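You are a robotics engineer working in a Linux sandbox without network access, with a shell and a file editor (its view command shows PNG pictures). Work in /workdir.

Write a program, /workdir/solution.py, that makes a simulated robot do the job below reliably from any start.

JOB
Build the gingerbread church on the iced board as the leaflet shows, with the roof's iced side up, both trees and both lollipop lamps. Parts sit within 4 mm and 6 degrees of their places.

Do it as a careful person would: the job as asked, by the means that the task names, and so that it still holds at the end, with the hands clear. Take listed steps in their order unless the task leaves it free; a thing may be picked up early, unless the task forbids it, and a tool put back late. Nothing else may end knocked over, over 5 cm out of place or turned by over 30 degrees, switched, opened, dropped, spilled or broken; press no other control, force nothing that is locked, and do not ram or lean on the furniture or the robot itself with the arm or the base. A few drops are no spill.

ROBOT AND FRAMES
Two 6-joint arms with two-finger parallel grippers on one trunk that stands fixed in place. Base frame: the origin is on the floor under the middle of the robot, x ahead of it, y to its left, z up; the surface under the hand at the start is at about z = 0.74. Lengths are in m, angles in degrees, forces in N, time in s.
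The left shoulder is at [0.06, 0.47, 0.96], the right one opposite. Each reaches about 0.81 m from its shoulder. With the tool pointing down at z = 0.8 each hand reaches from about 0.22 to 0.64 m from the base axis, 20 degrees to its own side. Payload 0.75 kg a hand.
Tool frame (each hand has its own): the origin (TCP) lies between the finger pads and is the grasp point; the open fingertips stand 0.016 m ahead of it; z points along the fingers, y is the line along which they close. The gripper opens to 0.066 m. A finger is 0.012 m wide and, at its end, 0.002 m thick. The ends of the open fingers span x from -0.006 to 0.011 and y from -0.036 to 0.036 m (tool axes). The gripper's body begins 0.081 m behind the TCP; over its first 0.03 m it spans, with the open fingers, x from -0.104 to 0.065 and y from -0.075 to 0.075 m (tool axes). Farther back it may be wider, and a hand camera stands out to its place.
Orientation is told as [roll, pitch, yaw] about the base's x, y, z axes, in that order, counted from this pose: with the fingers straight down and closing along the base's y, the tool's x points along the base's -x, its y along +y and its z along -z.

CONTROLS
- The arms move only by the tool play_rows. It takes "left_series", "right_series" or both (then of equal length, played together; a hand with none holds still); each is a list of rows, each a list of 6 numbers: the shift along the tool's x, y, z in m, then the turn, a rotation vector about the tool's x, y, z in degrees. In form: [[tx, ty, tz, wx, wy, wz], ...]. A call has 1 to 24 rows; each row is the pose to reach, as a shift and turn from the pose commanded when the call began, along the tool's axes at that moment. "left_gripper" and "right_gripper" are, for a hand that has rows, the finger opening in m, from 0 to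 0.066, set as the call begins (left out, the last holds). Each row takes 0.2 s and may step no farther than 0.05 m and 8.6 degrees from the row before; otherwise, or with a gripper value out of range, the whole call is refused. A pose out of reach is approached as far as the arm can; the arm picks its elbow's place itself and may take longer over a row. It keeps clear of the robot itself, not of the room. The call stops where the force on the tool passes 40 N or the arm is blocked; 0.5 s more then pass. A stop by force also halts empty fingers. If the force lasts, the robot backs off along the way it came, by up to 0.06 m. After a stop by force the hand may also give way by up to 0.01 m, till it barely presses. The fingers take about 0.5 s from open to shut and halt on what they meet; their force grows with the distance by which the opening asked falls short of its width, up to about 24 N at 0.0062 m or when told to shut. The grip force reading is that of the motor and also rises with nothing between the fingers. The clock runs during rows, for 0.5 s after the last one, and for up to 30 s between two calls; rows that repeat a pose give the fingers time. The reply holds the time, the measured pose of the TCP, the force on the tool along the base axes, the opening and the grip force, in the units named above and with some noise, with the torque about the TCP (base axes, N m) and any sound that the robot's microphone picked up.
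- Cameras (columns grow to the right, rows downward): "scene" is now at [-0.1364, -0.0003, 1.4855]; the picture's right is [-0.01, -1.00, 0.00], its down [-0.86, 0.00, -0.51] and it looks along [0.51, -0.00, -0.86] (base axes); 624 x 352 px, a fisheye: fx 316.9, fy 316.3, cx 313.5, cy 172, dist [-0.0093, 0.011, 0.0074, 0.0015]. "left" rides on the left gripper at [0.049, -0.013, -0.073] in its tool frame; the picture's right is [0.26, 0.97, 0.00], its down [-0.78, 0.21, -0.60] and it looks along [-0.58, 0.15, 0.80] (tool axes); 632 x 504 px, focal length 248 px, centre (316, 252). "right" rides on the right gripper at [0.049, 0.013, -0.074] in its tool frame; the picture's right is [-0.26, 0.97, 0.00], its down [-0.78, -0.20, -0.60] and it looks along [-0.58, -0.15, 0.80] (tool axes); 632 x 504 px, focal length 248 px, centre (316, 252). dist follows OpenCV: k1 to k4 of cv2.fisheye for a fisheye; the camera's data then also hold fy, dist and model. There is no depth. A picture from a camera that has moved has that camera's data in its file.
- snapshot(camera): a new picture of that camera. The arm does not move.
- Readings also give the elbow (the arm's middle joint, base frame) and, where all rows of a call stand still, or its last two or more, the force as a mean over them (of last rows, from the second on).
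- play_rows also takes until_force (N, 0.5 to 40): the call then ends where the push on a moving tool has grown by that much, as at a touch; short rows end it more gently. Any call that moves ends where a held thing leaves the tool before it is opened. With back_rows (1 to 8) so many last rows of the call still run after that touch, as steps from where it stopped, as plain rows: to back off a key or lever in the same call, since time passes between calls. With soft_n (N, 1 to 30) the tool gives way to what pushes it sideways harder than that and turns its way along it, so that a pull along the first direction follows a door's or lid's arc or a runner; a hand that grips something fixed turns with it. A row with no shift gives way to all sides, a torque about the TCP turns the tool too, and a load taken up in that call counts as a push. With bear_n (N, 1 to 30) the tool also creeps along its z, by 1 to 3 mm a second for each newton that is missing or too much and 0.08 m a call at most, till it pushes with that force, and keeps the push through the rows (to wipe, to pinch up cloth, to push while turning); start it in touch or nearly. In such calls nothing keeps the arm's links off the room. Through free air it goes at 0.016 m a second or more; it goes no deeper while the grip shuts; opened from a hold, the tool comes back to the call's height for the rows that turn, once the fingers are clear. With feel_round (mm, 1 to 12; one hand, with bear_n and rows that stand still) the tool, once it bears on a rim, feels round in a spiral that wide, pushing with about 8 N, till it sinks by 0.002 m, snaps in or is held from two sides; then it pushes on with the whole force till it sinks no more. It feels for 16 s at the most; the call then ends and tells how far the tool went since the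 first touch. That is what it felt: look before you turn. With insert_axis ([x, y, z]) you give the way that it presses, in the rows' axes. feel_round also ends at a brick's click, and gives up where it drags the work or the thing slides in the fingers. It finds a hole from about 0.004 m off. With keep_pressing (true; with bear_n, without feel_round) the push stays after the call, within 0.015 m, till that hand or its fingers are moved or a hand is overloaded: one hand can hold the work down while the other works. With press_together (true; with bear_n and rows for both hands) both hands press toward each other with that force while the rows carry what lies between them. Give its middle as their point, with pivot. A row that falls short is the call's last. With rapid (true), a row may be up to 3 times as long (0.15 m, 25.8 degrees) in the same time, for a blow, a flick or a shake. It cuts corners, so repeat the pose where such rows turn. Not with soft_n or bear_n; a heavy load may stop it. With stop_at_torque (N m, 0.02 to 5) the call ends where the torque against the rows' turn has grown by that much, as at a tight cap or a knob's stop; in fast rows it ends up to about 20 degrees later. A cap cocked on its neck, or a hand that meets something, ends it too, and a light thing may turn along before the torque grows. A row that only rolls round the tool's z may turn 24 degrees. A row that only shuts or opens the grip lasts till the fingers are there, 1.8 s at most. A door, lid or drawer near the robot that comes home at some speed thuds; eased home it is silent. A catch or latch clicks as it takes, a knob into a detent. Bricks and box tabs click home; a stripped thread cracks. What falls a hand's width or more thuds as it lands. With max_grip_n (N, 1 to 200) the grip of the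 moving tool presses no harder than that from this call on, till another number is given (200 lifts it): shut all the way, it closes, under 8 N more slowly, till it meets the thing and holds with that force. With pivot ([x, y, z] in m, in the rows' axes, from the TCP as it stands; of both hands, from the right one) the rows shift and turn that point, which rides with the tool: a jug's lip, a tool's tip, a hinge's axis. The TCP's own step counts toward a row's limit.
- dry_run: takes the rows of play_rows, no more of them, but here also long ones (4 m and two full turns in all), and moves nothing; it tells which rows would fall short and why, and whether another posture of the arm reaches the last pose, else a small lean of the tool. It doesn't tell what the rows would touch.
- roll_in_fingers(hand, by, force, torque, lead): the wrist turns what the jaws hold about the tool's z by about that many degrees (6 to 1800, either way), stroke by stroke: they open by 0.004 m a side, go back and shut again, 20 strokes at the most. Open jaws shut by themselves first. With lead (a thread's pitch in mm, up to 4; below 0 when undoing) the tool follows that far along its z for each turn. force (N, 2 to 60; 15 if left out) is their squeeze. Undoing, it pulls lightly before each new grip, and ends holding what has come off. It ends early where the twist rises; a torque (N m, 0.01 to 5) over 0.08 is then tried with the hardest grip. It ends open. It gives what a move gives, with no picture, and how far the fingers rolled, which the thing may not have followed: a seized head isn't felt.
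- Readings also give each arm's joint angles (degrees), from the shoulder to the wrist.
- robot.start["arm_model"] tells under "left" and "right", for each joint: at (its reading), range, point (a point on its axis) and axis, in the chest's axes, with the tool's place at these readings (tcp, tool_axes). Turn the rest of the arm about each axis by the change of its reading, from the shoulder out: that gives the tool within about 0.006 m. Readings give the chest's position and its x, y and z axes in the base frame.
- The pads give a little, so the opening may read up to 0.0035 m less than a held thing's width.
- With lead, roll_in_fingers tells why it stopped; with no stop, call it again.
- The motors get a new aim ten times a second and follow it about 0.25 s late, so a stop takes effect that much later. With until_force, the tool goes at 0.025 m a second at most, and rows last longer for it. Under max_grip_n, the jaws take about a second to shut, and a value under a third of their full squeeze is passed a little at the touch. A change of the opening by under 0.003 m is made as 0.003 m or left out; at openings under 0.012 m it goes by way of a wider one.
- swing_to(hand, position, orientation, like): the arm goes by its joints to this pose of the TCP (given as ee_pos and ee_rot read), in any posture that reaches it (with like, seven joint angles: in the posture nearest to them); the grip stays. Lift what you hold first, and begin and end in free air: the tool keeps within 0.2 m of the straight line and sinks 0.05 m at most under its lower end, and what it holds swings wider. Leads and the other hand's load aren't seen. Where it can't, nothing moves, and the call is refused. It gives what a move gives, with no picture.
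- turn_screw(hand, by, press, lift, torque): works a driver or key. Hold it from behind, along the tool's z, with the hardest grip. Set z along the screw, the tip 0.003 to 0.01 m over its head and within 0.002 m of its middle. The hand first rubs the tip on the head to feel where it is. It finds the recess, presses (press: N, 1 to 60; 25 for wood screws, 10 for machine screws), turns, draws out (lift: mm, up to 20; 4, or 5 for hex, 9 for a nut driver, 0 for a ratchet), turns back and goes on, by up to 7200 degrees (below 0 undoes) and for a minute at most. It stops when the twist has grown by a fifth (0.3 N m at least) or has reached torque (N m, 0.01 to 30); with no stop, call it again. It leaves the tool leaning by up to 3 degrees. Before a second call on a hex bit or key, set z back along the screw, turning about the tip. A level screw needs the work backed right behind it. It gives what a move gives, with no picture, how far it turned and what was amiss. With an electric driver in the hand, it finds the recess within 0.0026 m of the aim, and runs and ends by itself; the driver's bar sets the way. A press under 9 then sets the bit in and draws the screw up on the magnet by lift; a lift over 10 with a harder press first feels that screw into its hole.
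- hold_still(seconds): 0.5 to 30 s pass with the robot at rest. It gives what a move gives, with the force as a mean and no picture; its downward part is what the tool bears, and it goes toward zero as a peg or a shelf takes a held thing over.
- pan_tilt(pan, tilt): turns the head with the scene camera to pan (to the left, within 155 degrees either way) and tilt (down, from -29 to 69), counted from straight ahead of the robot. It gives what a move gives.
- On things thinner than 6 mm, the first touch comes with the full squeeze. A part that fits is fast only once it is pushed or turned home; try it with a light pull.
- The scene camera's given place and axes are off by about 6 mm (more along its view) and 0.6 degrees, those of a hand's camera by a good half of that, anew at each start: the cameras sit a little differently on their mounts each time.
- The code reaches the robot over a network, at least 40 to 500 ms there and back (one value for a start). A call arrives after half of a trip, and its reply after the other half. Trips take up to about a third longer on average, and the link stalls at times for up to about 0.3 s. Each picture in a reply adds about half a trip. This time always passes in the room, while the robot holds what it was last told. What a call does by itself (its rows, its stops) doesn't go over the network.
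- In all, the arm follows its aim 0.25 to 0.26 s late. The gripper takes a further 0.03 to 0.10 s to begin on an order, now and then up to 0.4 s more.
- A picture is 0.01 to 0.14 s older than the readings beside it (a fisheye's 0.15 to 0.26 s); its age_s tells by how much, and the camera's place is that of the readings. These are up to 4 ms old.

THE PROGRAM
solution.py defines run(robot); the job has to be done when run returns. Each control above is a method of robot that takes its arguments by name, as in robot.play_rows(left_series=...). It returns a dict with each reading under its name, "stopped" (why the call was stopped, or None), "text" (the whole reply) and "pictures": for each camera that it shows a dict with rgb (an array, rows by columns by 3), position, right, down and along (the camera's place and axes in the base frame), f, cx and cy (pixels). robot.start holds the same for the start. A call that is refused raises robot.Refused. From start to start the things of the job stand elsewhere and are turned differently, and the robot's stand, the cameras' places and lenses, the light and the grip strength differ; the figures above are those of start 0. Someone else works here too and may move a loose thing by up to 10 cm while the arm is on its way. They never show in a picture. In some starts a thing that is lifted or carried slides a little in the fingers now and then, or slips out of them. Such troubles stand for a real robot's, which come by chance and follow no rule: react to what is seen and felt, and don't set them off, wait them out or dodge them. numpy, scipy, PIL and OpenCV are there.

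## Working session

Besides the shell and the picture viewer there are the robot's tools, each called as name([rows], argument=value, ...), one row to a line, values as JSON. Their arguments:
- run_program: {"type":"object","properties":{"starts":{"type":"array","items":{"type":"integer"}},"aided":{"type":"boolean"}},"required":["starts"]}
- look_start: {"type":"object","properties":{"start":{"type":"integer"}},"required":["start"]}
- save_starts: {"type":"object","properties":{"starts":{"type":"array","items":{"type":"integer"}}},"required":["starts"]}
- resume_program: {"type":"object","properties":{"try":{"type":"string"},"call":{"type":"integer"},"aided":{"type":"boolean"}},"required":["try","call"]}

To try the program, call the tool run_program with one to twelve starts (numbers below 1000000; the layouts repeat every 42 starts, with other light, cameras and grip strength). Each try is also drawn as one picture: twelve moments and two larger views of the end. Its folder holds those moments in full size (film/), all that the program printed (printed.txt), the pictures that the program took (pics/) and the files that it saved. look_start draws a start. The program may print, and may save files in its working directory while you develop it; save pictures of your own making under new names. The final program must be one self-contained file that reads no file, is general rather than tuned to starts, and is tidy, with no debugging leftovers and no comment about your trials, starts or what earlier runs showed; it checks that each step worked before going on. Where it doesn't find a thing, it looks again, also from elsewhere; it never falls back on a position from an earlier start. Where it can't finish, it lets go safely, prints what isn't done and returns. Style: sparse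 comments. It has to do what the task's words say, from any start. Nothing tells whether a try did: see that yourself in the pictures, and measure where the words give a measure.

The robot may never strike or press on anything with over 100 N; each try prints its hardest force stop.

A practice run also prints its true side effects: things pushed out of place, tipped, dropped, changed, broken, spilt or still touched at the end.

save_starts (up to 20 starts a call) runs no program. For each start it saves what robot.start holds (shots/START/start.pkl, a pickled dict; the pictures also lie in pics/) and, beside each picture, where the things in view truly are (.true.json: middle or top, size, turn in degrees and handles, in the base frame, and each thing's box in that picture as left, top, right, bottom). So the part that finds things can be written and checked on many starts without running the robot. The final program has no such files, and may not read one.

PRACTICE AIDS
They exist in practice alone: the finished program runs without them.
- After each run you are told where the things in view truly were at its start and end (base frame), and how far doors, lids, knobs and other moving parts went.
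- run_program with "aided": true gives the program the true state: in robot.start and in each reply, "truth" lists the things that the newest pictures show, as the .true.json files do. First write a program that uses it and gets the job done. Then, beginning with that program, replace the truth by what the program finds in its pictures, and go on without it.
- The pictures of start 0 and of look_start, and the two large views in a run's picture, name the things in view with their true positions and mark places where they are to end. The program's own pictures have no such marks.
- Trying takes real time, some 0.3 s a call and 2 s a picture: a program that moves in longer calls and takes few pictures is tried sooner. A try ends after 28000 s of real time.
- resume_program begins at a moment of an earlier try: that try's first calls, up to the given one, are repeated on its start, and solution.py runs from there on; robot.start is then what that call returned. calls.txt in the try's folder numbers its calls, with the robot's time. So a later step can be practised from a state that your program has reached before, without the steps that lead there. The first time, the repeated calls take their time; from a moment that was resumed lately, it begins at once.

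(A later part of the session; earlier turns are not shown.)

```bash
cd /workdir && wc -l src/*.py && cat src/j_work.py
```

```text
   285 src/a_base.py
   132 src/b_shapes.py
   167 src/c_edges.py
    60 src/d_kin.py
   230 src/e_world.py
   156 src/f_hand.py
    97 src/g_routes.py
   189 src/h_sight.py
   300 src/i_plan.py
   458 src/j_work.py
  2074 total


# ---------------------------------------------------------------- the work

DOUBTFUL = 2


def squeeze(kind, width):
    """In N. A lamp's head and the spire dent, and plates crack when they are pressed edge to edge."""
    return {'lollipop': 3, 'spire': 5}.get(kind, 8 if width > 25 else 18)


class Builder(Planner):
    """Finds the parts, carries each to its place and checks it there."""

    def __init__(self, robot):
        super().__init__(robot)
        self.goals, self.confirmed = leaflet(), None

    def find_from_above(self, body):
        for hand in self.hands:
            self.park(hand)
        for pan, tilt in ((0, 52), (0, 42), (25, 55), (-25, 55)):
            self.robot.pan_tilt(pan=pan, tilt=tilt)
            if self.find_big(self.picture('scene', self.head), body):
                return
        raise Failed('the %s was not found' % body.kind)

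    def overview(self, hand, spot, bodies, error, distance=260):
        """A picture from high up, searched for the parts that are missing."""
        picture = self.watch(hand, spot, bodies, error, (distance - 20, distance + 20), elevations=(45, 88), room=28)
        for part in self.parts if picture else ():
            if not part.known:
                self.hunt(part, picture, hand.camera)

    def survey(self):
        for hand in self.hands:
            self.anchor(hand, self.home(hand))
        for body in (*self.trays, self.board):
            self.find_from_above(body)
        self.leaflet_anchor = self.trays[0].pose
        for hand, tray, e in zip(self.hands, self.trays, (1, -1)):
            calibration = np.eye(len(self.world.P))[np.r_[hand.joints.slot, hand.camera.slot]]
            calibration *= np.repeat([300, 100, 1 / MM], [6, 3, 3])[:, None]
            stops = [(tray, (-50, e * 100, 30), 290), (tray, (-190, e * 30, 20), 260), (tray, (-190, e * 170, 20), 260)]
            for body, spot, distance in stops + [(self.board, (0, 0, 0), 260)] * 3:
                bodies = [b for b in self.things if body in (b, b.parent)]
                self.overview(hand, apply(body.pose, np.array(spot) * MM), bodies, calibration, distance)
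            self.park(hand)
        self.surveyed = True
        for part in self.parts:
            if not part.known:
                part.local = self.trays[part.kind != 'lollipop'].pose @ shift(-210)
                with contextlib.suppress(Failed):
                    self.search(part)

    def free_hand_near(self, spot):
        return min((hand for hand in self.hands if not hand.held), key=lambda hand: norm(SHOULDER[hand.side] - spot))

    def pose_error(self, body, against):
        error = self.error_rows(body, [against], moved(EYE, body.middle), [20, 20, 20])
        return error * (np.r_[norm(np.cross(body.pose[:3, 2], np.eye(3))), 1, 1, 1][:, None] if body.kind in BARRELS else 1)

    def confirm(self, body, views=3, tolerance=1.3):
        """Looks from a few sides; returns whether the body is where it is thought to be."""
        hand, fits, placed = self.free_hand_near(body.middle), [], body.parent is self.board
        self.park(self.other(hand))
        for _ in range(views):
            error = self.pose_error(body, self.board if placed else hand.camera)
            if self.watch(hand, body.middle, [body] + [self.board] * placed, error, suspects=[body]) and body.seen > 20:
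                fits.append(body.fit)
                if body.fit > World.GOOD and self.uncertainty(error) < tolerance:
                    break
        body.strikes, self.confirmed = 0, body
        if placed:
            return not fits or max(fits) > World.FAIR + 0.05
        return len(fits) > 0 and np.mean(fits[-2:]) > World.GOOD - 0.05

    def lose(self, part):
        self.world.attach(part, None, part.pose, spread(0, 0))
        part.known = False
        for goal in self.goals:
            goal.part = None if goal.part is part else goal.part

    def search(self, part):
        """Looks over the table, first where the part was last."""
        last = np.r_[part.middle[:2], TABLE]
        spots = [np.array([x, y, TABLE]) for x in (0.3, 0.45, 0.6) for y in np.arange(-0.5, 0.7, 0.16)]
        for spot in ([last, last] if last[0] > 0.1 else []) + sorted(spots, key=lambda spot: norm(spot - last)):
            hand = self.free_hand_near(spot)
            self.park(self.other(hand))
            self.overview(hand, spot, [self.board], np.zeros((1, len(self.world.P))), 240)
            if part.known and self.confirm(part):
                return
            part.known = False
        raise Failed('the %s was not found' % part.kind)

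    def draw_board_near(self):
        """Slides the board toward the robot by a lamp socket, so that both arms reach all of it."""
        board, T = self.board, self.board.pose
        front = apply(T, board.shape.corners)[:, 0].min()
        way = min(T[0, 3] - 0.35, front - (self.leaflet_anchor[0, 3] - 0.28)) / MM

        def run_up(b):
            gaps = [b.shape.clearance(BOARD_SLAB.skin, inv(b.pose) @ shift(-d) @ T) for d in np.arange(0, max(way, 0) + 5, 5)]
            return next((5 * k - 5 for k, gap in enumerate(gaps) if gap < min(gaps[0] - 1, 5)), way)

        for part in self.parts:
            if part.known and not part.parent and run_up(part) < way - 25:
                self.put_aside(part, [(board.shape, shift(-way) @ T)])
        way = min(run_up(b) for b in self.things if b.known and not b.parent and b is not board)
        if way < 25:
            return
        G = np.array([shift(u, FRONT_V, 7) @ spin @ turn('y', tilt) @ DOWN @ shift(-3, 0, -12)
                      for u in LAMP_U for spin in SPINS for tilt in (-30, -15, 0, 15, 30)])
        stage = Stage(self.hands, T[None], norm(G[:, :3, 3]) / (40 * MM) + 8 * G[:, 2, 2], G, [34] * len(G), [34] * len(G), 0,
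                      self.obstacles())
        best = stage.settle(np.array([reach_cost(hand, np.array([T @ G, shift(-way) @ T @ G])) for hand in self.hands]))
        if best:
            hand = self.hands[best[0]]
            self.park(self.other(hand))
            self.close_on(hand, board, G[best[1]], 18)
            before = hand.tool.pose
            self.line(hand, shift(-way) @ before, 8)
            after = moved(board.pose, (hand.tool.pose - before)[:3, 3] * [1, 1, 0])
            self.world.attach(board, None, after, level(5, 2, 0.3, 0.5), moved(EYE, hand.tool.pose[:3, 3]))
            self.let_go(hand, 40)
            self.look(hand, [board])
            board.strikes = DOUBTFUL if board.fit < World.GOOD else 0
            self.park(hand)

    def close_on(self, hand, body, G, width):
        before, around = body.pose @ G @ shift(z=-BACK_OFF), self.obstacles([body], [self.other(hand)])
        narrow = max((opened(body.kind, width, room) for room in (ROOM_TO_GRASP, 12, ROOM_TO_LET_GO)),
                     key=lambda w: w / 10 + around.clearance(gripper_skin(w), body.pose @ G, 4))
        obstacles = self.obstacles(arms=[self.other(hand)])
        free = [w for w in (Hand.WIDE, 45) if obstacles.clearance(hand.skin(hand.solve(before)[0], w)) > 10]
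        self.go(hand, before, max(free + [narrow]))
        expected = body.middle
        self.look(hand, [body] * (self.other(hand).held is not body))
        unlike, self.confirmed = body.seen > 25 and body.fit < World.FAIR and body is not self.confirmed, None
        if unlike or norm(body.middle - expected) > 6 * MM:
            body.strikes = DOUBTFUL
            raise Failed('the %s is not where it was' % body.kind)
        self.grip(hand, narrow)
        for _ in range(3):
            self.line(hand, body.pose @ G @ shift(z=-22))
            self.line(hand, body.pose @ G, 6)
            if apart(hand.tool.pose, body.pose @ G)[0] < 3:
                break
        # Told to shut, the fingers would meet a thin stick with their full force.
        opening, limit = (2.9, 200) if width < Hand.THIN else (0, squeeze(body.kind, width))
        with contextlib.suppress(Failed):
            self.grip(hand, opening, 6, max_grip_n=limit)
        if hand.empty(width) or hand.opening > width + 2:
            self.let_go(hand, narrow)
            self.world.loosen(body, spread(3, 4) if body in self.parts else level(3, 4))
            body.strikes = DOUBTFUL
            raise Failed('the fingers missed the ' + body.kind)

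    def take(self, hand, part, G, width):
        self.close_on(hand, part, G, width)
        slid = expm(logm(inv(part.pose @ G) @ hand.tool.pose) * [0, 1, 0, 1, 0, 1])
        self.world.attach(part, hand.tool, hand.tool.pose @ inv(G @ slid), spread((1, 2, 1), (1, 0.3, 1)), hand.tool.pose)
        hand.held, hand.width = part, width

    def pick_up(self, part, lift):
        """Takes a part, wherever it is to go. Returns the hand, or None if neither can."""
        G, widths, costs = grasps(part.kind)
        stage = self.picking(part, G, widths, costs + 0.5 * self.rng.random(len(costs)), lift)
        if not (best := stage.settle(0)):
            return None
        hand = self.hands[best[0]]
        self.park(self.other(hand))
        self.take(hand, part, inv(part.pose) @ stage.chosen[best] @ G[best[1]], widths[best[1]])
        return hand

    def put_aside(self, part, keep_clear):
        if self.confirm(part) and (hand := self.pick_up(part, 40)):
            self.line(hand, shift(z=40) @ hand.tool.pose, 7)
            self.set_down(hand, keep_clear)
            self.search(part)

    def let_go(self, hand, opening):
        if hand.held and hand.held.kind == 'lollipop':
            self.grip(hand, hand.opening + 3.2, 5)  # It stays upright best if it lands between close fingers.
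        else:
            self.follow(hand, [hand.q])  # An arm that still presses would spring aside.
        self.grip(hand, opening, 3)
        hand.held = None
        self.line(hand, hand.tool.pose @ shift(z=-BACK_OFF), 7)

    def measure_held(self, hand, against, focus, tolerance, keep_clear=()):
        """Looks at the held part with the other hand until its pose is known well enough."""
        part, watcher = hand.held, self.other(hand)
        self.world.loosen(part, spread((0.5, 3, 0.5), (1.5, 0.1, 1.5)), hand.tool.pose)
        spin = 0 if part.kind in BARRELS else part.shape.radius / MM / 2
        error = self.error_rows(part, against, moved(part.pose, focus - part.pose[:3, 3]), [20, 20, spin])
        bodies = [part] + [b for b in against if b.shape]
        for _ in range(3):
            seen = self.watch(watcher, focus, bodies, error, suspects=bodies, extra=keep_clear)
            fits = {b: b.fit for b in bodies if b.seen > 25 and seen}
            if min(fits.values(), default=0) > World.FAIR and self.uncertainty(error) < tolerance:
                return
        if min(fits.values(), default=1) < World.FAIR:
            raise Failed('things do not look as expected around the held ' + part.kind)

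    def measure_over(self, goal, hand, T):
        """Measures the held part against what it is to stand on, leaving the way to the tool pose T free."""
        self.look(hand, [self.board])
        way = gripper(T, Hand.WIDE) + gripper(T @ shift(z=-BACK_OFF), Hand.WIDE) + gripper(shift(z=goal.hover) @ T, Hand.WIDE)
        self.measure_held(hand, [g.part for g in goal.supports] or [self.board], hand.held.pose[:3, 3] - [0, 0, 10 * MM], 0.9, way)

    def carry(self, part, goal):
        """Brings the part above its place. Returns the hand and the pose, relative to the target, to let go at."""
        hand = next((hand for hand in self.hands if hand.held is part), None)
        if not hand:
            (hand, G, width, _), *_ = self.plan(part, goal)[0]
            self.park(self.other(hand))
            self.take(hand, part, G, width)
            self.line(hand, shift(z=40) @ hand.tool.pose, 7)
        for _ in range(6):
            self.park(self.other(hand))
            holds, release = self.plan(part, goal)
            planned, other = inv(part.local), self.other(hand)
            if len(holds) > 1:
                _, G, width, at = holds[1]
                self.go(hand, at @ planned)
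                self.measure_held(hand, [other.camera], part.middle, 1.5)
            else:
                T = self.board.pose @ goal.target() @ release @ planned
                self.go(hand, shift(z=goal.hover) @ T)
                self.measure_over(goal, hand, T)
            mm, degrees = apart(planned, inv(part.local))
            if mm > 4 or degrees > 7:
                continue
            if len(holds) == 1:
                return hand, release
            self.take(other, part, G, width)
            self.let_go(hand, opened(part.kind, hand.width, ROOM_TO_GRASP))
            hand = other
        raise Failed('the %s never came to lie well in a hand' % part.kind)

    def glance(self, goal, hand):
        """The other hand looks again, from where it is, at the held part and what it is to stand on."""
        self.world.loosen(hand.held, spread((0.1, 1, 0.1), (0.5, 0.03, 0.5)), hand.tool.pose)
        self.look(self.other(hand), [hand.held] + [g.part for g in goal.supports])

    def peck(self, goal, hand, place, top, bottom):
        """Lines the part up just above a tight passage and sinks, barely pressing. Returns whether it got through."""
        part = hand.held

        def height():
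            return (part.pose - place(0))[2, 3] / MM

        for k in range(5):
            above, low = (place(top + lift) @ inv(part.local) for lift in (10, 3))
            self.follow(hand, self.line_path(hand, hand.tool.pose, above, 4) + self.line_path(hand, above, low, 4))
            if not k:
                self.glance(goal, hand)
            point = part.pose[:3, 3] + [0, 0, top * MM / 3]
            off = logm(moved(place(top + 3), -point) @ inv(moved(part.pose, -point)))
            if not top or norm(off * [15, 15, 30, 1 / MM, 1 / MM, 0]) < 0.6 + 0.15 * k:
                break
        level = (top + 3 + height()) / 2
        for aim in [*np.arange(top - 3.5, -2, -1.5), -2.5]:
            self.sink(hand, level - aim)
            level = aim
            if height() - aim > goal.lag:
                return False
            if bottom and height() < bottom - 4:
                break
        return True

    def seat(self, goal, hand, release):
        """Lowers the part into its place, measuring anew wherever it catches, and lets go."""
        part, aim = hand.held, np.zeros(2)

        def place(lift):
            return shift(*aim, lift) @ self.board.pose @ goal.target(lift) @ release

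        def height():
            return (part.pose - place(0))[2, 3] / MM

        def rise(to):
            self.line(hand, shift(z=max(to - height(), 0)) @ hand.tool.pose, 4)

        def measure():
            self.world.loosen(self.board, level(0.1, 0.4))
            for support in goal.supports:
                self.world.loosen(support.part, spread(0.4, 0.3))
            self.measure_over(goal, hand, place(0) @ inv(part.local))

        def landed(check):
            if height() < 3:
                check()
            return (apply(part.pose, part.shape.corners) - apply(place(0), part.shape.corners))[:, 2].max() < 2 * MM

        try:
            for attempt in range(10):
                gates, aim = goal.ahead(height()), 0.15 * attempt * self.rng.uniform(-1, 1, 2)
                if attempt or height() < gates[0][0] + 7:
                    rise(gates[0][0] + 10)
                    measure()
                for gate in gates:
                    if not self.peck(goal, hand, place, *gate):
                        break
                if landed(lambda: self.glance(goal, hand)) or landed(measure):
                    break
            else:
                raise Failed('the %s does not go in' % part.kind)
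        except Failed:
            rise(goal.hover)
            raise
        self.leave(goal, hand)

    def leave(self, goal, hand):
        """Lets go of the part in its place and looks at what it and its supports do."""
        part, world, supports = hand.held, self.world, [g.part for g in goal.supports]
        world.attach(part, self.board, self.board.pose @ goal.target(), spread(goal.play, 0.8))
        goal.part = part
        self.let_go(hand, opened(part.kind, hand.width, ROOM_TO_LET_GO))
        world.loosen(self.board, level(0.1, 0.3))
        for support in supports:
            world.loosen(support, spread((1, 0.3, 0.3), 0.3))
        fits = []
        for looker in (self.other(hand), hand):
            self.look(looker, [part, *supports])
            fits += [part.fit] if part.seen > 25 else []
        if min(fits, default=0) < World.GOOD - 0.05:
            part.strikes = DOUBTFUL

    def buried(self, part):
        """Whether parts of later steps lie on it."""
        placed = [g.part for g in self.goals if g.part]
        later = placed[placed.index(part) + 1:] if part in placed else []
        return max(self.world.overlap(part, shift(z=z) @ part.pose, later) for z in (4, 8, 12)) > 1.5

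    def straighten(self, goal):
        """Has a close look at a part that seems to stand off, and if it does, puts it in anew."""
        part = goal.part
        goal.nudges -= 1
        self.world.loosen(part, spread(1.5, 1.5))
        release = goal.releases[0][0]
        if not self.confirm(part):
            self.lose(part)
        elif goal.crooked() and (hand := self.pick_up(part, release[2, 3] / MM + goal.gates[-1][0] + 10)):
            self.seat(goal, hand, release)

    def inspect(self):
        """Looks the finished church over once more, the parts that topple easily first."""
        goals = [goal for goal in self.goals if not self.buried(goal.part)]
        for goal in goals:
            self.world.loosen(goal.part, spread(goal.play, 0.5))
        for goal in goals[::-1]:
            if self.uncertainty(self.pose_error(goal.part, self.board)) > 1.2 and not self.confirm(goal.part, 2, 1):
                goal.part.strikes = DOUBTFUL

    def tidy_up(self):
        """Parks the arms and has another look at all that is in doubt."""
        for hand in self.hands:
            if hand.held and hand.empty(hand.width):
                self.lose(hand.held)
                hand.held = None
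        for hand in sorted(self.hands, key=lambda hand: bool(hand.held)):
            self.park(hand)
        for body in sorted(self.things, key=lambda body: -body.middle[2] if body in self.parts else -9):
            doubtful = body.known and body.strikes >= DOUBTFUL and body not in [hand.held for hand in self.hands]
            if doubtful and not self.buried(body) and not self.confirm(body):
                if body in self.parts:
                    self.lose(body)
                else:
                    self.find_from_above(body)
                    self.confirm(body)
        for goal in self.goals:
            if goal.part and (goal.part.parent is not self.board or goal.miss() > 3 and not self.buried(goal.part)):
                goal.part = None

    def install(self, goal):
        spare = [p for p in self.parts if p.kind == goal.kind and p not in [g.part for g in self.goals]]
        held = [hand.held for hand in self.hands]
        spare.sort(key=lambda p: (p not in held, not p.known, norm(p.middle - self.board.middle)))
        part = spare[0 if spare[0] in held else goal.setbacks // 2 % len(spare)]
        if not part.known:
            goal.setbacks += 2
            self.search(part)
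            goal.setbacks -= 2
        elif not part.parent and not self.confirm(part):
            self.lose(part)
            raise Failed('the %s is not where it was' % part.kind)
        self.seat(goal, *self.carry(part, goal))

    def build(self):
        self.survey()
        for _ in range(3):
            with contextlib.suppress(Failed):
                self.tidy_up()
                self.draw_board_near()
        inspected, goal = False, self.goals[0]
        while goal.setbacks < 7:
            try:
                self.tidy_up()
                busy = any(hand.held for hand in self.hands)
                askew = [g for g in self.goals if g.part and g.nudges and g.crooked() and not busy and not self.buried(g.part)]
                empty = [g for g in self.goals if not g.part]
                if askew or empty:
                    inspected, goal = False, (askew + empty)[0]
                    (self.straighten if askew else self.install)(goal)
                elif inspected:
                    return
                else:
                    self.inspect()
                    inspected = True
            except Failed as problem:
                goal.setbacks += 1
                print('Trying again:', problem)
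        raise Failed('the %s could not be put in its place' % goal.kind)

    def set_down(self, hand, keep_clear=()):
        """Lays what the hand holds on a spot of the table with room around it."""
        part, options = hand.held, []
        obstacles, things = self.obstacles([part], [self.other(hand)], keep_clear), Obstacles([*self.world.placed([part]), *keep_clear])
        skin = np.r_[gripper_skin(opened(part.kind, hand.width, ROOM_TO_GRASP)), placed_skin(part.shape.skin, part.local)]
        for k, (x, y, yaw, tilt, roll) in enumerate(self.rng.uniform((-220, -720, 0, 0, 0), (50, 300, 360, 80, 360), (2000, 5))):
            T = turn('z', yaw) @ (turn('y', tilt) @ DOWN @ turn('z', roll) if k % 2 else hand.tool.pose)
            T[:3, 3] += apply(self.leaflet_anchor, np.array([x, y, 0]) * MM) - apply(T @ part.local, part.shape.middle)
            T[2, 3] += TABLE + 3 * MM - (apply(T, skin[:, :3])[:, 2] - skin[:, 3]).min()
            cost = reach_cost(hand, np.array([T, shift(z=50) @ T, T @ shift(z=-BACK_OFF)]))
            if np.isfinite(cost):
                height, room = apply(T @ part.local, part.shape.middle)[2] / MM, things.clearance(part.shape.skin, T @ part.local, 70)
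                options.append((cost + height / 2 - room / 10, T))
        for _, T in sorted(options, key=lambda option: option[0]):
            if obstacles.clearance(skin, T) > 2 and self.travel(hand, hand.solve(shift(z=50) @ T)[0]):
                self.line(hand, T, 5)
                break
        self.lose(part)
        self.let_go(hand, opened(part.kind, hand.width, ROOM_TO_GRASP))

    def finish(self):
        """Frees and parks the hands, and tells what is not done."""
        for hand in self.hands:
            with contextlib.suppress(Failed):
                if hand.held:
                    self.set_down(hand)
            with contextlib.suppress(Failed):
                self.park(hand)
        for goal in self.goals:
            if not goal.part or goal.miss() > 1:
                print('Not done: %s %s.' % (goal.kind, 'sits askew' if goal.part else 'is not in its place'))


def run(robot):
    builder = Builder(robot)
    try:
        builder.build()
    except Failed as problem:
        print('Giving up:', problem)
    builder.finish()
```

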